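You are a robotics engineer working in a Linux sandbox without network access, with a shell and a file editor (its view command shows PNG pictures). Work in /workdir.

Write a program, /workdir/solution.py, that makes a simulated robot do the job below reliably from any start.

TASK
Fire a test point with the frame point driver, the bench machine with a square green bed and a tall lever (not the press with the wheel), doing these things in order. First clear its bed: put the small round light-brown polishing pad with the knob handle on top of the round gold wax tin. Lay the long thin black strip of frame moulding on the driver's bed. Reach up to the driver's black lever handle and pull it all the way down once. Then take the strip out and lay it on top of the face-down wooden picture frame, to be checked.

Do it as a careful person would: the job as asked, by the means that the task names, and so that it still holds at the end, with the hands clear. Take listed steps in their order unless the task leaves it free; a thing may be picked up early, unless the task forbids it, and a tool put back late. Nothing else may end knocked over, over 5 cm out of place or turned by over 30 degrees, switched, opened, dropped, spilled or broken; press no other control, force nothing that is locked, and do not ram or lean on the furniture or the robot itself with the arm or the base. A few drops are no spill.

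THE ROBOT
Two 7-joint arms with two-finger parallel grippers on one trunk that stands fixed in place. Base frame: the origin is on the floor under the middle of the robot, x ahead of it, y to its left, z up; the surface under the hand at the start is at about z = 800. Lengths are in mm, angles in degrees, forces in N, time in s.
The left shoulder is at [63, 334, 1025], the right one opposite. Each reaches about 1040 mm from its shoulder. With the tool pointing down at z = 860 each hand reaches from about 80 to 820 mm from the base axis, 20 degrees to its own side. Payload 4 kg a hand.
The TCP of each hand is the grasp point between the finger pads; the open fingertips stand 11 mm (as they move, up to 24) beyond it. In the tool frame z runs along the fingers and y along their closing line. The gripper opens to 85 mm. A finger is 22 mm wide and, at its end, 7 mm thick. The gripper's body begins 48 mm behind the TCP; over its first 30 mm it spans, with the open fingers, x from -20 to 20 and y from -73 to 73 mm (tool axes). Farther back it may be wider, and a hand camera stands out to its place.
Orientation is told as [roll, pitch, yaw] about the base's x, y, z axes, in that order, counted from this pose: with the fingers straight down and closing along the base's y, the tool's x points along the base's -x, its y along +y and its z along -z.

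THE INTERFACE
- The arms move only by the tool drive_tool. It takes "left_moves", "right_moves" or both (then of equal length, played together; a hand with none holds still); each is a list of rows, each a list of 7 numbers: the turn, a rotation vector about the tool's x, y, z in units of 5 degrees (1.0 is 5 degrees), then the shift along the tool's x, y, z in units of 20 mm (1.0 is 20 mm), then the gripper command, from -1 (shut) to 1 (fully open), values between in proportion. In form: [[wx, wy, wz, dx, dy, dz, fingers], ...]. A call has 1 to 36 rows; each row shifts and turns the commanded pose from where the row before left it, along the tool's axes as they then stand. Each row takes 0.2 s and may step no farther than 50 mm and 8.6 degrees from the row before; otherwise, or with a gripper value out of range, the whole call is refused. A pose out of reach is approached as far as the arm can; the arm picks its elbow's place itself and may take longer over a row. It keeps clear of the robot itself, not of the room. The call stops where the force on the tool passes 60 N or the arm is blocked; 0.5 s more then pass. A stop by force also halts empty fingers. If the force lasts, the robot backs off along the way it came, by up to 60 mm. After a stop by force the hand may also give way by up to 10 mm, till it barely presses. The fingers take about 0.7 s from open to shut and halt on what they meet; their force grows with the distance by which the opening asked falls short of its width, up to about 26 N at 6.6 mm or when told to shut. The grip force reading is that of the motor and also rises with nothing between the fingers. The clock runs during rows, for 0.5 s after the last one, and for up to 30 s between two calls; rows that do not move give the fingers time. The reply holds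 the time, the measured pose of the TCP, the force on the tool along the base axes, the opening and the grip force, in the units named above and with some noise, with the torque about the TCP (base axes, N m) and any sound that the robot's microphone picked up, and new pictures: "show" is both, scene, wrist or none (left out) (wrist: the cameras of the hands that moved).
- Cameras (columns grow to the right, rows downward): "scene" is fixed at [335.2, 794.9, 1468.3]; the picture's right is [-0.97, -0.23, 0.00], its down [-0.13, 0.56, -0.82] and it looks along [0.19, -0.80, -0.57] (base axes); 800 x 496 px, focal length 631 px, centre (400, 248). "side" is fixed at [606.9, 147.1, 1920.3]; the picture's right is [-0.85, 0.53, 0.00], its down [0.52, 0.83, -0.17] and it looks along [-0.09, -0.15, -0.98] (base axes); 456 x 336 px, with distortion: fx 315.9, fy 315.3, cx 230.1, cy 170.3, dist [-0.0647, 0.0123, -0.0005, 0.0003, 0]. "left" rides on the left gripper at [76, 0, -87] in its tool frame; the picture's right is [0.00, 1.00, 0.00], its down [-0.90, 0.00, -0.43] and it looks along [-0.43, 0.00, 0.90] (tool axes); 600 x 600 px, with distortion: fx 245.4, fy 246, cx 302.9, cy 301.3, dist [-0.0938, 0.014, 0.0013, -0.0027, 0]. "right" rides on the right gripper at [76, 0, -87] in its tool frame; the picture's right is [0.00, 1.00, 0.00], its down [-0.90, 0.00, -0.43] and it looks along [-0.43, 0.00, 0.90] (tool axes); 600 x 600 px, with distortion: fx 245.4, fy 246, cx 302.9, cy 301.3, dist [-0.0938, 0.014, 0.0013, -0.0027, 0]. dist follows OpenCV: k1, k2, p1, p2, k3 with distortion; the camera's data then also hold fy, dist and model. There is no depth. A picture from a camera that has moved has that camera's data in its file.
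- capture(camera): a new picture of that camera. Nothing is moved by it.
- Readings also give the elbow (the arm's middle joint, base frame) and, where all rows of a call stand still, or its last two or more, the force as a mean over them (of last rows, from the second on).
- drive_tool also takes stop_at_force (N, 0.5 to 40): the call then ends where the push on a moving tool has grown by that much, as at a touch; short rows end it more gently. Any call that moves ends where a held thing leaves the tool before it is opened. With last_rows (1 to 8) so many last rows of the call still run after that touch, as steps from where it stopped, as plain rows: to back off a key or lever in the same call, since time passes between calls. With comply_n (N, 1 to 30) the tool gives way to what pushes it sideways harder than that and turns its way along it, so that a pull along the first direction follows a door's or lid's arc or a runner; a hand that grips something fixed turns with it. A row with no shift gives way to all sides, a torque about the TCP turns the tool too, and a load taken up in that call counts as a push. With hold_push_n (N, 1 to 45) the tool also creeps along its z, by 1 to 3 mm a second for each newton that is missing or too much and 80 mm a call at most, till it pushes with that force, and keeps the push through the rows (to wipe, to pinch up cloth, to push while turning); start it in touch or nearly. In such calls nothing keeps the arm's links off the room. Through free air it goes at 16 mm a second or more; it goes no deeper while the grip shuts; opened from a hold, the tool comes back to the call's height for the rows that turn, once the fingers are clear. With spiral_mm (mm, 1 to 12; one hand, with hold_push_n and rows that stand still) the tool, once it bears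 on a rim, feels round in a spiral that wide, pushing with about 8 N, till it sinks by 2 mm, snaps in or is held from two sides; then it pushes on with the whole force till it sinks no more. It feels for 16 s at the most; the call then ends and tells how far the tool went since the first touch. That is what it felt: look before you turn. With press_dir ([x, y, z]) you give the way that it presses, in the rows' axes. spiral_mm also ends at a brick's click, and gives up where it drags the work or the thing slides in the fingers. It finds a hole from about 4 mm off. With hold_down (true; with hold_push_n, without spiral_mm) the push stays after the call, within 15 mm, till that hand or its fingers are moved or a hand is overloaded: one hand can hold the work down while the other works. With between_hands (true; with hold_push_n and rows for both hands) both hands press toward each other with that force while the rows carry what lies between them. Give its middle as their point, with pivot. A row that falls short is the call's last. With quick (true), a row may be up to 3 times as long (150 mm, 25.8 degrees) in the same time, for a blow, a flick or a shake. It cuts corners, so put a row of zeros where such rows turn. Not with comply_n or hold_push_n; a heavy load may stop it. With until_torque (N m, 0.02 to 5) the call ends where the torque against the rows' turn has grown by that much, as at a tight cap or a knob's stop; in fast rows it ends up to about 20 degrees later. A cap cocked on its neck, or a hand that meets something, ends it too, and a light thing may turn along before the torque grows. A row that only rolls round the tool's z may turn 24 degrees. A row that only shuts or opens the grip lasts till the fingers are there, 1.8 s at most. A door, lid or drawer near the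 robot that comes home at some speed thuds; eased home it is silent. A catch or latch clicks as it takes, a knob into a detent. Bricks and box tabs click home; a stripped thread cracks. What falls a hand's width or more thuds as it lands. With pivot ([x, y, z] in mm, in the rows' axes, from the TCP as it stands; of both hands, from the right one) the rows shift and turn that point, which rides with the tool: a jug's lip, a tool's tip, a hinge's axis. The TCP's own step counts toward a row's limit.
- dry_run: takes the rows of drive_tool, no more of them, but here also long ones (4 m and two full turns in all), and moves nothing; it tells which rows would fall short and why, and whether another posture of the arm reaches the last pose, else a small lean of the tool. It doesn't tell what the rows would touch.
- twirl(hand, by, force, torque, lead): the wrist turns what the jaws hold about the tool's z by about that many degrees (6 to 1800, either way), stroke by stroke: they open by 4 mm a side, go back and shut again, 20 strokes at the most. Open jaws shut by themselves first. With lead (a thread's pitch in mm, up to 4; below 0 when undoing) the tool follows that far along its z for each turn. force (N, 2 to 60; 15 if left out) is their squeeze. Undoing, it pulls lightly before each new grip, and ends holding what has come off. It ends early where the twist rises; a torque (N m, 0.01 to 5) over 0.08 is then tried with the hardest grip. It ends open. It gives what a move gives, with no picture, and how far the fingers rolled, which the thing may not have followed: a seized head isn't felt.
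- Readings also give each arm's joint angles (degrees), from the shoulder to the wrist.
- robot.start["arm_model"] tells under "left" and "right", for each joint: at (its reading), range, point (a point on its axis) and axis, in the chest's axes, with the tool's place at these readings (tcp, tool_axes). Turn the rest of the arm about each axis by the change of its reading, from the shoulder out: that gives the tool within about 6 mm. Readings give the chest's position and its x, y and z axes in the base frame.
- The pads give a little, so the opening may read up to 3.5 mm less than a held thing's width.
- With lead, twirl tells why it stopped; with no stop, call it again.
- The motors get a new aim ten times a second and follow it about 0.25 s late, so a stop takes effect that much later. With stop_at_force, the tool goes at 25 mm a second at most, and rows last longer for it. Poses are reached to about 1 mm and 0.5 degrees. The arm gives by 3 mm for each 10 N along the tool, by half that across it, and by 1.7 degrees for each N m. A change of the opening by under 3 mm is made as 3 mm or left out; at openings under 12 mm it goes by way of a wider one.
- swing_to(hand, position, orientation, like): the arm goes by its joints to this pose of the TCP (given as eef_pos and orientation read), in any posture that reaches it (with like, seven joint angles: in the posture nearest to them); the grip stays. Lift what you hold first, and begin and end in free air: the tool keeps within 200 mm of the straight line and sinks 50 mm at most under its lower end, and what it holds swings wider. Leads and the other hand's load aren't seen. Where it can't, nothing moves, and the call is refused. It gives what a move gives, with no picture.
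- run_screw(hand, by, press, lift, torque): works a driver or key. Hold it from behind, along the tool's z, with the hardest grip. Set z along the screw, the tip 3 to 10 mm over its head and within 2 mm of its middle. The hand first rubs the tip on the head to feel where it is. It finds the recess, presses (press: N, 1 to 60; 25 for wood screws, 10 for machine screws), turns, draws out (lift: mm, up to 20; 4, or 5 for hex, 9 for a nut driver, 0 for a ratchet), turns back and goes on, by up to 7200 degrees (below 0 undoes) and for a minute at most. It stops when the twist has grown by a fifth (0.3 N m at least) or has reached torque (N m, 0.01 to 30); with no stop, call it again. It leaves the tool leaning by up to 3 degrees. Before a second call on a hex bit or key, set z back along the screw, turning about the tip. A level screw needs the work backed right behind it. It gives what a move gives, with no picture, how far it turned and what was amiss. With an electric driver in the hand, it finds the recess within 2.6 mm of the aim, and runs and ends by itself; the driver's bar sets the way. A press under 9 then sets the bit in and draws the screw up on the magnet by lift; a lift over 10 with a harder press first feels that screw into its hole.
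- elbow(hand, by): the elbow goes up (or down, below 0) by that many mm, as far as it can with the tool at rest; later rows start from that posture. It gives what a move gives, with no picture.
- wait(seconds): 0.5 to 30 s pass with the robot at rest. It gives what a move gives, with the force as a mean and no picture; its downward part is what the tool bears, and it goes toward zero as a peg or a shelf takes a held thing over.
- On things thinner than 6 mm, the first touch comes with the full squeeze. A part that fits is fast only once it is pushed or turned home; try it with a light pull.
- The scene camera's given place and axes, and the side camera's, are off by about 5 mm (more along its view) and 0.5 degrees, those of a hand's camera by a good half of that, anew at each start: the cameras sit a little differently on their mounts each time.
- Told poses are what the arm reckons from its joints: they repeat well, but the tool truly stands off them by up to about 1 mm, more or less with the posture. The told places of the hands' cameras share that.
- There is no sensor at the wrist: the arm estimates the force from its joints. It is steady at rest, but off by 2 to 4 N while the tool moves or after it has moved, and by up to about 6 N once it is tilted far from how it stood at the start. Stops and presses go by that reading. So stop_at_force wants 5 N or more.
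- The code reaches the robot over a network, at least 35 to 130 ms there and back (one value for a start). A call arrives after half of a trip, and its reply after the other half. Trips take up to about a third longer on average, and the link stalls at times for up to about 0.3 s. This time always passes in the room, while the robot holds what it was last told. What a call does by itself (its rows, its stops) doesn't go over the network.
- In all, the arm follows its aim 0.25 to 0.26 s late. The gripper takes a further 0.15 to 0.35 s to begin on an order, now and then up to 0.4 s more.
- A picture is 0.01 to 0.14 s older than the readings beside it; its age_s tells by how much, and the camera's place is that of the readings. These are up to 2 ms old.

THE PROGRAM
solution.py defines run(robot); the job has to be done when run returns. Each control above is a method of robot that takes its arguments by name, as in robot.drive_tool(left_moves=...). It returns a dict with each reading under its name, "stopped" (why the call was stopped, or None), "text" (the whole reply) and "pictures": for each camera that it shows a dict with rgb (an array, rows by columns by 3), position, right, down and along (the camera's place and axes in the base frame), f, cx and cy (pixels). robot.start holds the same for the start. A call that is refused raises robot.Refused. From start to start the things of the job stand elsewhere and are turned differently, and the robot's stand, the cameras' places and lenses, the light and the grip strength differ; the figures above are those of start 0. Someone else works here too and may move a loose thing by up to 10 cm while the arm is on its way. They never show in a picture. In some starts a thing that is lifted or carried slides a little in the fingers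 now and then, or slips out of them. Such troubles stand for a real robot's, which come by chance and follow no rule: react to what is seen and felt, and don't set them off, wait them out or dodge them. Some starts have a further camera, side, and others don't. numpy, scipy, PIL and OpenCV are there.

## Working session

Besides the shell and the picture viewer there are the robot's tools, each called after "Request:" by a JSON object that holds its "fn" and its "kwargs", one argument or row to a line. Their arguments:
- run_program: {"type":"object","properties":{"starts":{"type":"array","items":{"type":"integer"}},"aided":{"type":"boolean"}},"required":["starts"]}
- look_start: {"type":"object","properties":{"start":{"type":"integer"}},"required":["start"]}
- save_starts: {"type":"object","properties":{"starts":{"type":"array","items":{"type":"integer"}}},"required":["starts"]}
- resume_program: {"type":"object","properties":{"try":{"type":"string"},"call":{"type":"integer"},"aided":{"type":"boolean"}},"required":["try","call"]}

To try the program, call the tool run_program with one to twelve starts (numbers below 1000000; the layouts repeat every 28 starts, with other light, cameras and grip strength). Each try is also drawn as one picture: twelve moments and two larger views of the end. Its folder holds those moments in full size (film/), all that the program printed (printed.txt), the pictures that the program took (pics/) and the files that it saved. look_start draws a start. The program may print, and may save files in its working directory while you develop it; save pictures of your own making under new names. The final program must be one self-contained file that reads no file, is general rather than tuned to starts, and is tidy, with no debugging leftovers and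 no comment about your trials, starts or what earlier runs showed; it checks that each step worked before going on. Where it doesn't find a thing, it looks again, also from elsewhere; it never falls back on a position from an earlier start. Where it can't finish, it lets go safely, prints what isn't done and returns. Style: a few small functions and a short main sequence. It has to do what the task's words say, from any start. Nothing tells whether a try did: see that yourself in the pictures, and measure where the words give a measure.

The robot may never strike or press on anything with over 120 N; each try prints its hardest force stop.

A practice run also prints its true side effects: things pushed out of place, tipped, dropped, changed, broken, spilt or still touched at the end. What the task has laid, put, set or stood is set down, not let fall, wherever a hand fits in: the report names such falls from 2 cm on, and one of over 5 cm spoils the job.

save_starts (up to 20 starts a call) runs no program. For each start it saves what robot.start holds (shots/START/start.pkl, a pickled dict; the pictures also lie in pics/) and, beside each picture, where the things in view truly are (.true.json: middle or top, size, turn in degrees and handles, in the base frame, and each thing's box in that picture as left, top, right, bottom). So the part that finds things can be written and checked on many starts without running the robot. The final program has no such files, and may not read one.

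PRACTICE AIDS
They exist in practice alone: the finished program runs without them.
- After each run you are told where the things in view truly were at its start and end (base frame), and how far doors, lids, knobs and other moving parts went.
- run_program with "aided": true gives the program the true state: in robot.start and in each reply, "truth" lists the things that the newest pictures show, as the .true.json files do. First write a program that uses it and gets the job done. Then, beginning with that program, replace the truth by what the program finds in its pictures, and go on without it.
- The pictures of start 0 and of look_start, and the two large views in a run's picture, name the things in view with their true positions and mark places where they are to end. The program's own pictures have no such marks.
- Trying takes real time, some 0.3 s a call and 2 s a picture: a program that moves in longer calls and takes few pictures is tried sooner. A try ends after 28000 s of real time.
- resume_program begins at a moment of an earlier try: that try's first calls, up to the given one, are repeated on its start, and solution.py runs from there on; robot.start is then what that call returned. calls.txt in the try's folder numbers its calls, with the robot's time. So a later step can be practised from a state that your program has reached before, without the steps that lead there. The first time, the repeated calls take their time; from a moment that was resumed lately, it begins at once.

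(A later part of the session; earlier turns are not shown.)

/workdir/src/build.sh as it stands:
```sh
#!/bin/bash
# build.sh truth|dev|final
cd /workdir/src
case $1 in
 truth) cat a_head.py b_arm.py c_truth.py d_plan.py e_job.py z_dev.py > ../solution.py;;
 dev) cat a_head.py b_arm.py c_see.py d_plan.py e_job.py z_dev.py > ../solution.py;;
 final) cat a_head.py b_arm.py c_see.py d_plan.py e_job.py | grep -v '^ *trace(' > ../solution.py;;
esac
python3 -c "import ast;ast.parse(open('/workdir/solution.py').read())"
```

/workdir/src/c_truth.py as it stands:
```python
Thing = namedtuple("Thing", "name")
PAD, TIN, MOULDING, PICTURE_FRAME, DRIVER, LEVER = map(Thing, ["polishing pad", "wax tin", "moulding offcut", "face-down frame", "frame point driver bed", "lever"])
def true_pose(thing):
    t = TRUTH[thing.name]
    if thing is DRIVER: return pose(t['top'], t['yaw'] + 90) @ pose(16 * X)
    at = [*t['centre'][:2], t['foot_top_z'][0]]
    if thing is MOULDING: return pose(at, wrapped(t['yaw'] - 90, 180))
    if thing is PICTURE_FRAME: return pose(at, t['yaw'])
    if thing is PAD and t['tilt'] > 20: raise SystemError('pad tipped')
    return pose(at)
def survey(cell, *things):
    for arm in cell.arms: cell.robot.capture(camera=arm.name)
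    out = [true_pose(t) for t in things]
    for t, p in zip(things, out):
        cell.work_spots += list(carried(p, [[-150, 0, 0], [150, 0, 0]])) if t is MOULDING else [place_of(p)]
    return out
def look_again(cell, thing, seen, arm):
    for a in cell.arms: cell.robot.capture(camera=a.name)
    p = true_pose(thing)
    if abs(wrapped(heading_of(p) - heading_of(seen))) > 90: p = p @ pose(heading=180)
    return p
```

```bash
cd /workdir; src/build.sh final; grep -n -E 'trace|open\(|pickle|truth|TRUTH' solution.py; awk 'length>120{print FILENAME": "FNR}' solution.py; python3 -m pyflakes solution.py 2>&1 | head; diff src/solution_034.py.bak solution.py; wc -l solution.py
```

```text
python3.13: No module named pyflakes
27c27
< DRIVER_PARTS = [((0, 0, -11), BED), ((72, 0, 5.5), (8, 230, 11)),       # bed, fence
---
> DRIVER_PARTS = [((0, 0, -11), BED), ((72, 0, 5.5), (8, 240, 11)),       # bed, fence
490,491c490,499
<     spot = place_of(where)[:2]
<     return pose([*spot, ground(cell, thing, spot)], heading_of(where))
---
>     """The pose in which the thing rests there; the strip may slope from one support to another."""
>     spot, heading = place_of(where)[:2], heading_of(where)
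>     if thing is not MOULDING:
>         return pose([*spot, ground(cell, thing, spot)], heading)
>     along = np.linspace(1, STRIP[0] / 2, 30)
>     reach = np.outer(along, pose(heading=heading)[:2, 0])
>     ahead, behind = ground(cell, thing, spot + reach), ground(cell, thing, spot - reach)
>     slope = (ahead - behind[:, None]) / (along + along[:, None])
>     height = ahead - slope * along
>     return pose([*spot, height.max()], heading, np.degrees(slope.flat[height.argmax()]))
575c583
<     starts = [pose([*spot, ground(cell, thing, spot)], heading) @ stance
---
>     starts = [grounded(cell, thing, pose([*spot, 0], heading)) @ stance
609,611c617,619
<     """A thing that seems to lie almost flat on a known surface does lie flat on it."""
<     flat = grounded(cell, thing, where)
<     return flat if apart(flat, where) < 12 and abs(pitch_of(where)) < 2 else where
---
>     """A thing that seems to lie almost as it would on the known surfaces does lie so."""
>     resting = grounded(cell, thing, where)
>     return resting if apart(resting, where) < 12 and abs(pitch_of(where) - pitch_of(resting)) < 2 else where
710c718
<         margins = zip((3, 3, 1, 1), DRIVER_PARTS)
---
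>         margins = zip((3, 1, 1, 1), DRIVER_PARTS)
884,885c892,893
<     arm.move(*way[:2])
<     if arm.feel(*way[2:5], step=12.0, force=10.0):
---
>     arm.move(way[0])
>     if arm.feel(*way[1:5], step=12.0, force=10.0):
1076,1077c1084,1086
<         choice, share, turned = dice.between(0, 1), dice.between(0, 1), min(1, dice.between(0, 1.5))
<         aside = np.array([dice.between(-120, 120), dice.between(-120, 120), 0]) * np.sin(np.pi * share)
---
>         choice, share = dice.between(0, 1), dice.between(0, 1)
>         aside = np.array([dice.between(-140, 140), dice.between(-140, 140), 0]) * np.sin(np.pi * share)
>         turned = np.sort(np.clip([dice.between(-0.3, 1.3), dice.between(0, 1.6)], 0, 1))
1080,1081c1089
<             raised, last = shifted(strip, 3 * Z), landings(choice)
<             out = out_from_head(cell, raised)
---
>             out, last = out_from_head(cell, shifted(strip, 4 * Z)), landings(choice)
1083,1085c1091,1093
<             turn = wrapped(heading_of(last[0]) - heading)
<             return [raised, out, level(start, heading, max(STRIP_CARRY, start[2] + 15)),
<                     level(start + share * (end - start) + aside, heading + turned * turn, STRIP_CARRY),
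---
>             turn, midway = wrapped(heading_of(last[0]) - heading), start + share * (end - start) + aside
>             return [out, level(start, heading, max(STRIP_CARRY, start[2] + 15)),
>                     *[level(midway, heading + part * turn, STRIP_CARRY) for part in turned],
1251 solution.py
```

Request:
{"fn": "run_program", "kwargs": {
  "starts": [252,253,254,255,256,257,258,259,260,261,262,263]
}}

```text
start 252: the program ran to its end; ended at 290 s after 113 calls; force stops 0; side effects: none; picture: runs/036_start252/film.png
truly, at the start (base frame, mm): polishing pad middle [460.0, -150.0, 847.0], turned 90.0 degrees; wax tin middle [830.0, -100.0, 808.0], turned 90.0 degrees; moulding offcut middle [648.0, 311.0, 808.0], turned 90.0 degrees; frame point driver bed top [519.0, -120.0, 822.0], turned -90.0 degrees; frame point driver lever middle [575.0, -120.0, 1050.0], turned to -0.0 degrees (shut 0.0, open 62.0); face-down frame middle [450.0, 150.0, 808.0], turned -88.0 degrees
truly, at the end (base frame, mm): polishing pad middle [831.0, -102.0, 838.0], turned 118.0 degrees; wax tin middle [830.0, -100.0, 808.0], turned 90.0 degrees; moulding offcut middle [449.0, 151.0, 824.0], turned -34.0 degrees; frame point driver bed top [519.0, -120.0, 822.0], turned -90.0 degrees; frame point driver lever middle [575.0, -120.0, 1050.0], turned to -0.0 degrees (shut 0.0, open 62.0); face-down frame middle [450.0, 150.0, 808.0], turned -88.0 degrees; book press wheel middle [510.0, -507.0, 1024.0], turned to 0.0 degrees (shut 0.0, open 1800.0)
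truly, parts that move: frame point driver lever turns from 0 (shut) to 62 (open) degrees: -0 at the start, -0 to 62 on the way, -0 at the end; book press wheel turns from 0 (shut) to 1800 (open) degrees: 0 at the start, 0 to 0 on the way, 0 at the end; frame point driver ram slides from 0 (shut) to 30 (open) mm: -0 at the start, -0 to 14.3 on the way, -0 at the end; book press platen slides from 0 (shut) to 60 (open) mm: -0 at the start, -0 to -0 on the way, -0 at the end; bag sealer power switch turns from -7 (shut) to 7 (open) degrees: -7 at the start, -7 to -7 on the way, -7 at the end; bag sealer arm turns from 0 (shut) to 28 (open) degrees: -0 at the start, -0 to -0 on the way, -0 at the end
Done: the point is fired, the pad is on the tin and the strip lies on the frame.

start 253: the program ran to its end; ended at 293 s after 113 calls; force stops 0; side effects: none; picture: runs/036_start253/film.png
truly, at the start (base frame, mm): polishing pad middle [460.0, -200.0, 847.0], turned 90.0 degrees; wax tin middle [830.0, -150.0, 808.0], turned 90.0 degrees; moulding offcut middle [648.0, 261.0, 808.0], turned 90.0 degrees; frame point driver bed top [519.0, -170.0, 822.0], turned -90.0 degrees; frame point driver lever middle [575.0, -170.0, 1050.0], turned to -0.0 degrees (shut 0.0, open 62.0); face-down frame middle [450.0, 100.0, 808.0], turned -88.0 degrees
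truly, at the end (base frame, mm): polishing pad middle [833.0, -149.0, 838.0], turned 128.0 degrees; wax tin middle [830.0, -150.0, 808.0], turned 90.0 degrees; moulding offcut middle [449.0, 100.0, 824.0], turned -36.0 degrees; frame point driver bed top [519.0, -170.0, 822.0], turned -90.0 degrees; frame point driver lever middle [575.0, -170.0, 1050.0], turned to -0.0 degrees (shut 0.0, open 62.0); face-down frame middle [450.0, 100.0, 808.0], turned -88.0 degrees; book press wheel middle [510.0, -556.0, 1024.0], turned to 0.0 degrees (shut 0.0, open 1800.0)
truly, parts that move: frame point driver lever turns from 0 (shut) to 62 (open) degrees: -0 at the start, -0 to 62 on the way, -0 at the end; book press wheel turns from 0 (shut) to 1800 (open) degrees: 0 at the start, 0 to 0 on the way, 0 at the end; frame point driver ram slides from 0 (shut) to 30 (open) mm: -0 at the start, -0 to 14.3 on the way, -0 at the end; book press platen slides from 0 (shut) to 60 (open) mm: -0 at the start, -0 to -0 on the way, -0 at the end; bag sealer arm turns from 0 (shut) to 28 (open) degrees: -0 at the start, -0 to -0 on the way, -0 at the end; bag sealer power switch turns from -7 (shut) to 7 (open) degrees: -7 at the start, -7 to -7 on the way, -7 at the end
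Done: the point is fired, the pad is on the tin and the strip lies on the frame.

start 254: the program ran to its end; ended at 311 s after 113 calls; force stops 0; side effects: none; picture: runs/036_start254/film.png
truly, at the start (base frame, mm): polishing pad middle [460.0, -150.0, 847.0], turned 90.0 degrees; wax tin middle [830.0, -100.0, 808.0], turned 90.0 degrees; moulding offcut middle [648.0, 311.0, 808.0], turned 90.0 degrees; frame point driver bed top [519.0, -120.0, 822.0], turned -90.0 degrees; frame point driver lever middle [575.0, -120.0, 1050.0], turned to -0.0 degrees (shut 0.0, open 62.0); face-down frame middle [450.0, 150.0, 808.0], turned -88.0 degrees
truly, at the end (base frame, mm): polishing pad middle [835.0, -101.0, 838.0], turned 128.0 degrees; wax tin middle [830.0, -100.0, 808.0], turned 90.0 degrees; moulding offcut middle [451.0, 153.0, 824.0], turned -34.0 degrees; frame point driver bed top [519.0, -120.0, 822.0], turned -90.0 degrees; frame point driver lever middle [575.0, -120.0, 1050.0], turned to -0.0 degrees (shut 0.0, open 62.0); face-down frame middle [450.0, 150.0, 808.0], turned -88.0 degrees; book press wheel middle [510.0, -507.0, 1024.0], turned to 0.0 degrees (shut 0.0, open 1800.0)
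truly, parts that move: frame point driver lever turns from 0 (shut) to 62 (open) degrees: -0 at the start, -0 to 62 on the way, -0 at the end; book press wheel turns from 0 (shut) to 1800 (open) degrees: 0 at the start, 0 to 0 on the way, 0 at the end; frame point driver ram slides from 0 (shut) to 30 (open) mm: -0 at the start, -0 to 14.3 on the way, -0 at the end; book press platen slides from 0 (shut) to 60 (open) mm: -0 at the start, -0 to -0 on the way, -0 at the end; bag sealer power switch turns from -7 (shut) to 7 (open) degrees: -7 at the start, -7 to -7 on the way, -7 at the end; bag sealer arm turns from 0 (shut) to 28 (open) degrees: -0 at the start, -0 to -0 on the way, -0 at the end
Done: the point is fired, the pad is on the tin and the strip lies on the frame.

start 255: the program ran to its end; ended at 291 s after 113 calls; force stops 0; side effects: none; picture: runs/036_start255/film.png
truly, at the start (base frame, mm): polishing pad middle [410.0, -250.0, 847.0], turned 90.0 degrees; wax tin middle [780.0, -200.0, 808.0], turned 90.0 degrees; moulding offcut middle [598.0, 211.0, 808.0], turned 90.0 degrees; frame point driver bed top [469.0, -220.0, 822.0], turned -90.0 degrees; frame point driver lever middle [525.0, -220.0, 1050.0], turned to -0.0 degrees (shut 0.0, open 62.0); face-down frame middle [400.0, 50.0, 808.0], turned -88.0 degrees
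truly, at the end (base frame, mm): polishing pad middle [786.0, -200.0, 838.0], turned 113.0 degrees; wax tin middle [780.0, -200.0, 808.0], turned 90.0 degrees; moulding offcut middle [396.0, 48.0, 824.0], turned -35.0 degrees; frame point driver bed top [469.0, -220.0, 822.0], turned -90.0 degrees; frame point driver lever middle [525.0, -220.0, 1050.0], turned to -0.0 degrees (shut 0.0, open 62.0); face-down frame middle [400.0, 50.0, 808.0], turned -88.0 degrees
truly, parts that move: frame point driver lever turns from 0 (shut) to 62 (open) degrees: -0 at the start, -0 to 62 on the way, -0 at the end; bag sealer arm turns from 0 (shut) to 28 (open) degrees: -0 at the start, -0 to -0 on the way, -0 at the end; frame point driver ram slides from 0 (shut) to 30 (open) mm: -0 at the start, -0 to 14.3 on the way, -0 at the end; book press wheel turns from 0 (shut) to 1800 (open) degrees: 0 at the start, 0 to 0 on the way, 0 at the end; book press platen slides from 0 (shut) to 60 (open) mm: -0 at the start, -0 to -0 on the way, -0 at the end; bag sealer power switch turns from -7 (shut) to 7 (open) degrees: -7 at the start, -7 to -7 on the way, -7 at the end
Done: the point is fired, the pad is on the tin and the strip lies on the frame.

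start 256: the program ran to its end; ended at 293 s after 112 calls; force stops 0; side effects: none; picture: runs/036_start256/film.png
truly, at the start (base frame, mm): polishing pad middle [460.0, -300.0, 847.0], turned 90.0 degrees; wax tin middle [830.0, -250.0, 808.0], turned 90.0 degrees; moulding offcut middle [648.0, 161.0, 808.0], turned 90.0 degrees; frame point driver bed top [519.0, -270.0, 822.0], turned -90.0 degrees; frame point driver lever middle [575.0, -270.0, 1050.0], turned to -0.0 degrees (shut 0.0, open 62.0); face-down frame middle [450.0, 0.0, 808.0], turned -88.0 degrees; bag sealer arm middle [524.0, 538.0, 959.0], turned to -0.0 degrees (shut 0.0, open 28.0); bag sealer power switch middle [450.0, 492.0, 870.0], turned to -7.0 degrees (shut -7.0, open 7.0); warped book middle [470.0, 280.0, 815.0], turned -90.0 degrees; warped book middle [690.0, 280.0, 815.0], turned -86.0 degrees; bag sealer middle [530.0, 580.0, 847.0], turned -90.0 degrees
truly, at the end (base frame, mm): polishing pad middle [833.0, -248.0, 838.0], turned 109.0 degrees; wax tin middle [830.0, -250.0, 808.0], turned 90.0 degrees; moulding offcut middle [452.0, 2.0, 824.0], turned -35.0 degrees; frame point driver bed top [519.0, -270.0, 822.0], turned -90.0 degrees; frame point driver lever middle [575.0, -270.0, 1050.0], turned to -0.0 degrees (shut 0.0, open 62.0); face-down frame middle [450.0, 0.0, 808.0], turned -88.0 degrees
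truly, parts that move: frame point driver lever turns from 0 (shut) to 62 (open) degrees: -0 at the start, -0 to 62 on the way, -0 at the end; bag sealer arm turns from 0 (shut) to 28 (open) degrees: -0 at the start, -0 to -0 on the way, -0 at the end; bag sealer power switch turns from -7 (shut) to 7 (open) degrees: -7 at the start, -7 to -7 on the way, -7 at the end; frame point driver ram slides from 0 (shut) to 30 (open) mm: -0 at the start, -0 to 14.3 on the way, -0 at the end; book press wheel turns from 0 (shut) to 1800 (open) degrees: 0 at the start, 0 to 0 on the way, 0 at the end; book press platen slides from 0 (shut) to 60 (open) mm: -0 at the start, -0 to -0 on the way, -0 at the end
Done: the point is fired, the pad is on the tin and the strip lies on the frame.

start 257: the program ran to its end; ended at 315 s after 113 calls; force stops 0; side effects: none; picture: runs/036_start257/film.png
truly, at the start (base frame, mm): polishing pad middle [510.0, -300.0, 847.0], turned 90.0 degrees; wax tin middle [880.0, -250.0, 808.0], turned 90.0 degrees; moulding offcut middle [698.0, 161.0, 808.0], turned 90.0 degrees; frame point driver bed top [569.0, -270.0, 822.0], turned -90.0 degrees; frame point driver lever middle [625.0, -270.0, 1050.0], turned to -0.0 degrees (shut 0.0, open 62.0); face-down frame middle [500.0, 0.0, 808.0], turned -88.0 degrees; bag sealer power switch middle [500.0, 492.0, 870.0], turned to -7.0 degrees (shut -7.0, open 7.0); bag sealer arm middle [574.0, 538.0, 959.0], turned to -0.0 degrees (shut 0.0, open 28.0); warped book middle [520.0, 280.0, 815.0], turned -90.0 degrees; bag sealer middle [580.0, 580.0, 847.0], turned -90.0 degrees
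truly, at the end (base frame, mm): polishing pad middle [881.0, -250.0, 838.0], turned 116.0 degrees; wax tin middle [880.0, -250.0, 808.0], turned 90.0 degrees; moulding offcut middle [500.0, 2.0, 824.0], turned -39.0 degrees; frame point driver bed top [569.0, -270.0, 822.0], turned -90.0 degrees; frame point driver lever middle [625.0, -270.0, 1050.0], turned to -0.0 degrees (shut 0.0, open 62.0); face-down frame middle [500.0, 0.0, 808.0], turned -88.0 degrees
truly, parts that move: frame point driver lever turns from 0 (shut) to 62 (open) degrees: -0 at the start, -0 to 62 on the way, -0 at the end; bag sealer power switch turns from -7 (shut) to 7 (open) degrees: -7 at the start, -7 to -7 on the way, -7 at the end; bag sealer arm turns from 0 (shut) to 28 (open) degrees: -0 at the start, -0 to -0 on the way, -0 at the end; frame point driver ram slides from 0 (shut) to 30 (open) mm: -0 at the start, -0 to 14.3 on the way, -0 at the end; book press wheel turns from 0 (shut) to 1800 (open) degrees: 0 at the start, 0 to 0 on the way, 0 at the end; book press platen slides from 0 (shut) to 60 (open) mm: -0 at the start, -0 to -0 on the way, -0 at the end
Done: the point is fired, the pad is on the tin and the strip lies on the frame.

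start 258: the program ran to its end; ended at 294 s after 113 calls; force stops 0; side effects: none; picture: runs/036_start258/film.png
truly, at the start (base frame, mm): polishing pad middle [410.0, -200.0, 847.0], turned 90.0 degrees; wax tin middle [780.0, -150.0, 808.0], turned 90.0 degrees; moulding offcut middle [598.0, 261.0, 808.0], turned 90.0 degrees; frame point driver bed top [469.0, -170.0, 822.0], turned -90.0 degrees; frame point driver lever middle [525.0, -170.0, 1050.0], turned to -0.0 degrees (shut 0.0, open 62.0); face-down frame middle [400.0, 100.0, 808.0], turned -88.0 degrees
truly, at the end (base frame, mm): polishing pad middle [779.0, -150.0, 838.0], turned 130.0 degrees; wax tin middle [780.0, -150.0, 808.0], turned 90.0 degrees; moulding offcut middle [399.0, 101.0, 824.0], turned -36.0 degrees; frame point driver bed top [469.0, -170.0, 822.0], turned -90.0 degrees; frame point driver lever middle [525.0, -170.0, 1050.0], turned to -0.0 degrees (shut 0.0, open 62.0); face-down frame middle [400.0, 100.0, 808.0], turned -88.0 degrees; book press wheel middle [460.0, -557.0, 1024.0], turned to 0.0 degrees (shut 0.0, open 1800.0)
truly, parts that move: frame point driver lever turns from 0 (shut) to 62 (open) degrees: -0 at the start, -0 to 62 on the way, -0 at the end; frame point driver ram slides from 0 (shut) to 30 (open) mm: -0 at the start, -0 to 14.3 on the way, -0 at the end; book press wheel turns from 0 (shut) to 1800 (open) degrees: 0 at the start, 0 to 0 on the way, 0 at the end; book press platen slides from 0 (shut) to 60 (open) mm: -0 at the start, -0 to -0 on the way, -0 at the end; bag sealer power switch turns from -7 (shut) to 7 (open) degrees: -7 at the start, -7 to -7 on the way, -7 at the end; bag sealer arm turns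 from 0 (shut) to 28 (open) degrees: -0 at the start, -0 to -0 on the way, -0 at the end
Done: the point is fired, the pad is on the tin and the strip lies on the frame.

start 259: the program ran to its end; ended at 297 s after 112 calls; force stops 0; side effects: none; picture: runs/036_start259/film.png
truly, at the start (base frame, mm): polishing pad middle [410.0, -250.0, 847.0], turned 90.0 degrees; wax tin middle [780.0, -200.0, 808.0], turned 90.0 degrees; moulding offcut middle [598.0, 211.0, 808.0], turned 90.0 degrees; frame point driver bed top [469.0, -220.0, 822.0], turned -90.0 degrees; frame point driver lever middle [525.0, -220.0, 1050.0], turned to -0.0 degrees (shut 0.0, open 62.0); face-down frame middle [400.0, 50.0, 808.0], turned -88.0 degrees
truly, at the end (base frame, mm): polishing pad middle [780.0, -199.0, 838.0], turned 125.0 degrees; wax tin middle [780.0, -200.0, 808.0], turned 90.0 degrees; moulding offcut middle [397.0, 47.0, 824.0], turned -36.0 degrees; frame point driver bed top [469.0, -220.0, 822.0], turned -90.0 degrees; frame point driver lever middle [525.0, -220.0, 1050.0], turned to -0.0 degrees (shut 0.0, open 62.0); face-down frame middle [400.0, 50.0, 808.0], turned -88.0 degrees
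truly, parts that move: frame point driver lever turns from 0 (shut) to 62 (open) degrees: -0 at the start, -0 to 62 on the way, -0 at the end; bag sealer arm turns from 0 (shut) to 28 (open) degrees: -0 at the start, -0 to -0 on the way, -0 at the end; frame point driver ram slides from 0 (shut) to 30 (open) mm: -0 at the start, -0 to 14.3 on the way, -0 at the end; book press wheel turns from 0 (shut) to 1800 (open) degrees: 0 at the start, 0 to 0 on the way, 0 at the end; book press platen slides from 0 (shut) to 60 (open) mm: -0 at the start, -0 to -0 on the way, -0 at the end; bag sealer power switch turns from -7 (shut) to 7 (open) degrees: -7 at the start, -7 to -7 on the way, -7 at the end
Done: the point is fired, the pad is on the tin and the strip lies on the frame.

start 260: the program ran to its end; ended at 329 s after 128 calls; force stops 0; side effects: none; picture: runs/036_start260/film.png
truly, at the start (base frame, mm): polishing pad middle [360.0, -250.0, 847.0], turned 90.0 degrees; wax tin middle [730.0, -200.0, 808.0], turned 90.0 degrees; moulding offcut middle [548.0, 211.0, 808.0], turned 90.0 degrees; frame point driver bed top [419.0, -220.0, 822.0], turned -90.0 degrees; frame point driver lever middle [475.0, -220.0, 1050.0], turned to -0.0 degrees (shut 0.0, open 62.0); face-down frame middle [350.0, 50.0, 808.0], turned -88.0 degrees; bag sealer arm middle [424.0, 588.0, 959.0], turned to -0.0 degrees (shut 0.0, open 28.0); warped book middle [370.0, 330.0, 815.0], turned -90.0 degrees; bag sealer power switch middle [350.0, 542.0, 870.0], turned to -7.0 degrees (shut -7.0, open 7.0); warped book middle [590.0, 330.0, 815.0], turned -86.0 degrees; bag sealer middle [430.0, 630.0, 847.0], turned -90.0 degrees; frame point driver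 ram middle [482.0, -220.0, 863.0], slid to -0.0 (shut 0.0, open 30.0)
truly, at the end (base frame, mm): polishing pad middle [730.0, -198.0, 838.0], turned 103.0 degrees; wax tin middle [730.0, -200.0, 808.0], turned 90.0 degrees; moulding offcut middle [346.0, 45.0, 824.0], turned -39.0 degrees; frame point driver bed top [419.0, -220.0, 822.0], turned -90.0 degrees; frame point driver lever middle [475.0, -220.0, 1050.0], turned to -0.0 degrees (shut 0.0, open 62.0); face-down frame middle [350.0, 50.0, 808.0], turned -88.0 degrees; book press wheel middle [410.0, -607.0, 1024.0], turned to 0.0 degrees (shut 0.0, open 1800.0); frame point driver ram middle [482.0, -220.0, 863.0], slid to -0.0 (shut 0.0, open 30.0)
truly, parts that move: frame point driver lever turns from 0 (shut) to 62 (open) degrees: -0 at the start, -0 to 62 on the way, -0 at the end; bag sealer arm turns from 0 (shut) to 28 (open) degrees: -0 at the start, -0 to -0 on the way, -0 at the end; bag sealer power switch turns from -7 (shut) to 7 (open) degrees: -7 at the start, -7 to -7 on the way, -7 at the end; frame point driver ram slides from 0 (shut) to 30 (open) mm: -0 at the start, -0 to 14.3 on the way, -0 at the end; book press wheel turns from 0 (shut) to 1800 (open) degrees: 0 at the start, 0 to 0 on the way, 0 at the end; book press platen slides from 0 (shut) to 60 (open) mm: -0 at the start, -0 to -0 on the way, -0 at the end
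clear bed: the polishing pad slipped out of the fingers
Done: the point is fired, the pad is on the tin and the strip lies on the frame.

start 261: the program ran to its end; ended at 294 s after 114 calls; force stops 0; side effects: none; picture: runs/036_start261/film.png
truly, at the start (base frame, mm): polishing pad middle [410.0, -250.0, 847.0], turned 90.0 degrees; wax tin middle [780.0, -200.0, 808.0], turned 90.0 degrees; moulding offcut middle [598.0, 211.0, 808.0], turned 90.0 degrees; frame point driver bed top [469.0, -220.0, 822.0], turned -90.0 degrees; frame point driver lever middle [525.0, -220.0, 1050.0], turned to -0.0 degrees (shut 0.0, open 62.0); face-down frame middle [400.0, 50.0, 808.0], turned -88.0 degrees; warped book middle [420.0, 330.0, 815.0], turned -90.0 degrees; bag sealer arm middle [474.0, 588.0, 959.0], turned to -0.0 degrees (shut 0.0, open 28.0); bag sealer power switch middle [400.0, 542.0, 870.0], turned to -7.0 degrees (shut -7.0, open 7.0); warped book middle [640.0, 330.0, 815.0], turned -86.0 degrees; bag sealer middle [480.0, 630.0, 847.0], turned -90.0 degrees
truly, at the end (base frame, mm): polishing pad middle [776.0, -199.0, 838.0], turned 115.0 degrees; wax tin middle [780.0, -200.0, 808.0], turned 90.0 degrees; moulding offcut middle [397.0, 48.0, 824.0], turned -36.0 degrees; frame point driver bed top [469.0, -220.0, 822.0], turned -90.0 degrees; frame point driver lever middle [525.0, -220.0, 1050.0], turned to -0.0 degrees (shut 0.0, open 62.0); face-down frame middle [400.0, 50.0, 808.0], turned -88.0 degrees
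truly, parts that move: frame point driver lever turns from 0 (shut) to 62 (open) degrees: -0 at the start, -0 to 62 on the way, -0 at the end; bag sealer arm turns from 0 (shut) to 28 (open) degrees: -0 at the start, -0 to -0 on the way, -0 at the end; bag sealer power switch turns from -7 (shut) to 7 (open) degrees: -7 at the start, -7 to -7 on the way, -7 at the end; frame point driver ram slides from 0 (shut) to 30 (open) mm: -0 at the start, -0 to 14.3 on the way, -0 at the end; book press wheel turns from 0 (shut) to 1800 (open) degrees: 0 at the start, 0 to 0 on the way, 0 at the end; book press platen slides from 0 (shut) to 60 (open) mm: -0 at the start, -0 to -0 on the way, -0 at the end
Done: the point is fired, the pad is on the tin and the strip lies on the frame.

start 262: the program ran to its end; ended at 295 s after 113 calls; force stops 0; side effects: none; picture: runs/036_start262/film.png
truly, at the start (base frame, mm): polishing pad middle [410.0, -250.0, 847.0], turned 90.0 degrees; wax tin middle [780.0, -200.0, 808.0], turned 90.0 degrees; moulding offcut middle [598.0, 211.0, 808.0], turned 90.0 degrees; frame point driver bed top [469.0, -220.0, 822.0], turned -90.0 degrees; frame point driver lever middle [525.0, -220.0, 1050.0], turned to -0.0 degrees (shut 0.0, open 62.0); face-down frame middle [400.0, 50.0, 808.0], turned -88.0 degrees
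truly, at the end (base frame, mm): polishing pad middle [783.0, -200.0, 838.0], turned 114.0 degrees; wax tin middle [780.0, -200.0, 808.0], turned 90.0 degrees; moulding offcut middle [401.0, 52.0, 824.0], turned -36.0 degrees; frame point driver bed top [469.0, -220.0, 822.0], turned -90.0 degrees; frame point driver lever middle [525.0, -220.0, 1050.0], turned to -0.0 degrees (shut 0.0, open 62.0); face-down frame middle [400.0, 50.0, 808.0], turned -88.0 degrees
truly, parts that move: frame point driver lever turns from 0 (shut) to 62 (open) degrees: -0 at the start, -0 to 62 on the way, -0 at the end; bag sealer arm turns from 0 (shut) to 28 (open) degrees: -0 at the start, -0 to -0 on the way, -0 at the end; frame point driver ram slides from 0 (shut) to 30 (open) mm: -0 at the start, -0 to 14.3 on the way, -0 at the end; book press wheel turns from 0 (shut) to 1800 (open) degrees: 0 at the start, 0 to 0 on the way, 0 at the end; book press platen slides from 0 (shut) to 60 (open) mm: -0 at the start, -0 to -0 on the way, -0 at the end; bag sealer power switch turns from -7 (shut) to 7 (open) degrees: -7 at the start, -7 to -7 on the way, -7 at the end
Done: the point is fired, the pad is on the tin and the strip lies on the frame.

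start 263: the program ran to its end; ended at 390 s after 154 calls; force stops 0; side effects: none; picture: runs/036_start263/film.png
truly, at the start (base frame, mm): polishing pad middle [410.0, -250.0, 847.0], turned 90.0 degrees; wax tin middle [780.0, -200.0, 808.0], turned 90.0 degrees; moulding offcut middle [598.0, 211.0, 808.0], turned 90.0 degrees; frame point driver bed top [469.0, -220.0, 822.0], turned -90.0 degrees; frame point driver lever middle [525.0, -220.0, 1050.0], turned to -0.0 degrees (shut 0.0, open 62.0); face-down frame middle [400.0, 50.0, 808.0], turned -88.0 degrees
truly, at the end (base frame, mm): polishing pad middle [782.0, -201.0, 838.0], turned 147.0 degrees; wax tin middle [780.0, -200.0, 808.0], turned 90.0 degrees; moulding offcut middle [402.0, 50.0, 824.0], turned -63.0 degrees; frame point driver bed top [469.0, -220.0, 822.0], turned -90.0 degrees; frame point driver lever middle [525.0, -220.0, 1050.0], turned to -0.0 degrees (shut 0.0, open 62.0); face-down frame middle [400.0, 50.0, 808.0], turned -88.0 degrees
truly, parts that move: frame point driver lever turns from 0 (shut) to 62 (open) degrees: -0 at the start, -0 to 62 on the way, -0 at the end; bag sealer arm turns from 0 (shut) to 28 (open) degrees: -0 at the start, -0 to -0 on the way, -0 at the end; frame point driver ram slides from 0 (shut) to 30 (open) mm: -0 at the start, -0 to 14.3 on the way, -0 at the end; book press wheel turns from 0 (shut) to 1800 (open) degrees: 0 at the start, 0 to 0 on the way, 0 at the end; book press platen slides from 0 (shut) to 60 (open) mm: -0 at the start, -0 to -0 on the way, -0 at the end; bag sealer power switch turns from -7 (shut) to 7 (open) degrees: -7 at the start, -7 to -7 on the way, -7 at the end
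clear bed: the polishing pad slipped out of the fingers
clear bed: the polishing pad has moved
load strip: the strip slipped out of the fingers
Done: the point is fired, the pad is on the tin and the strip lies on the frame.
```

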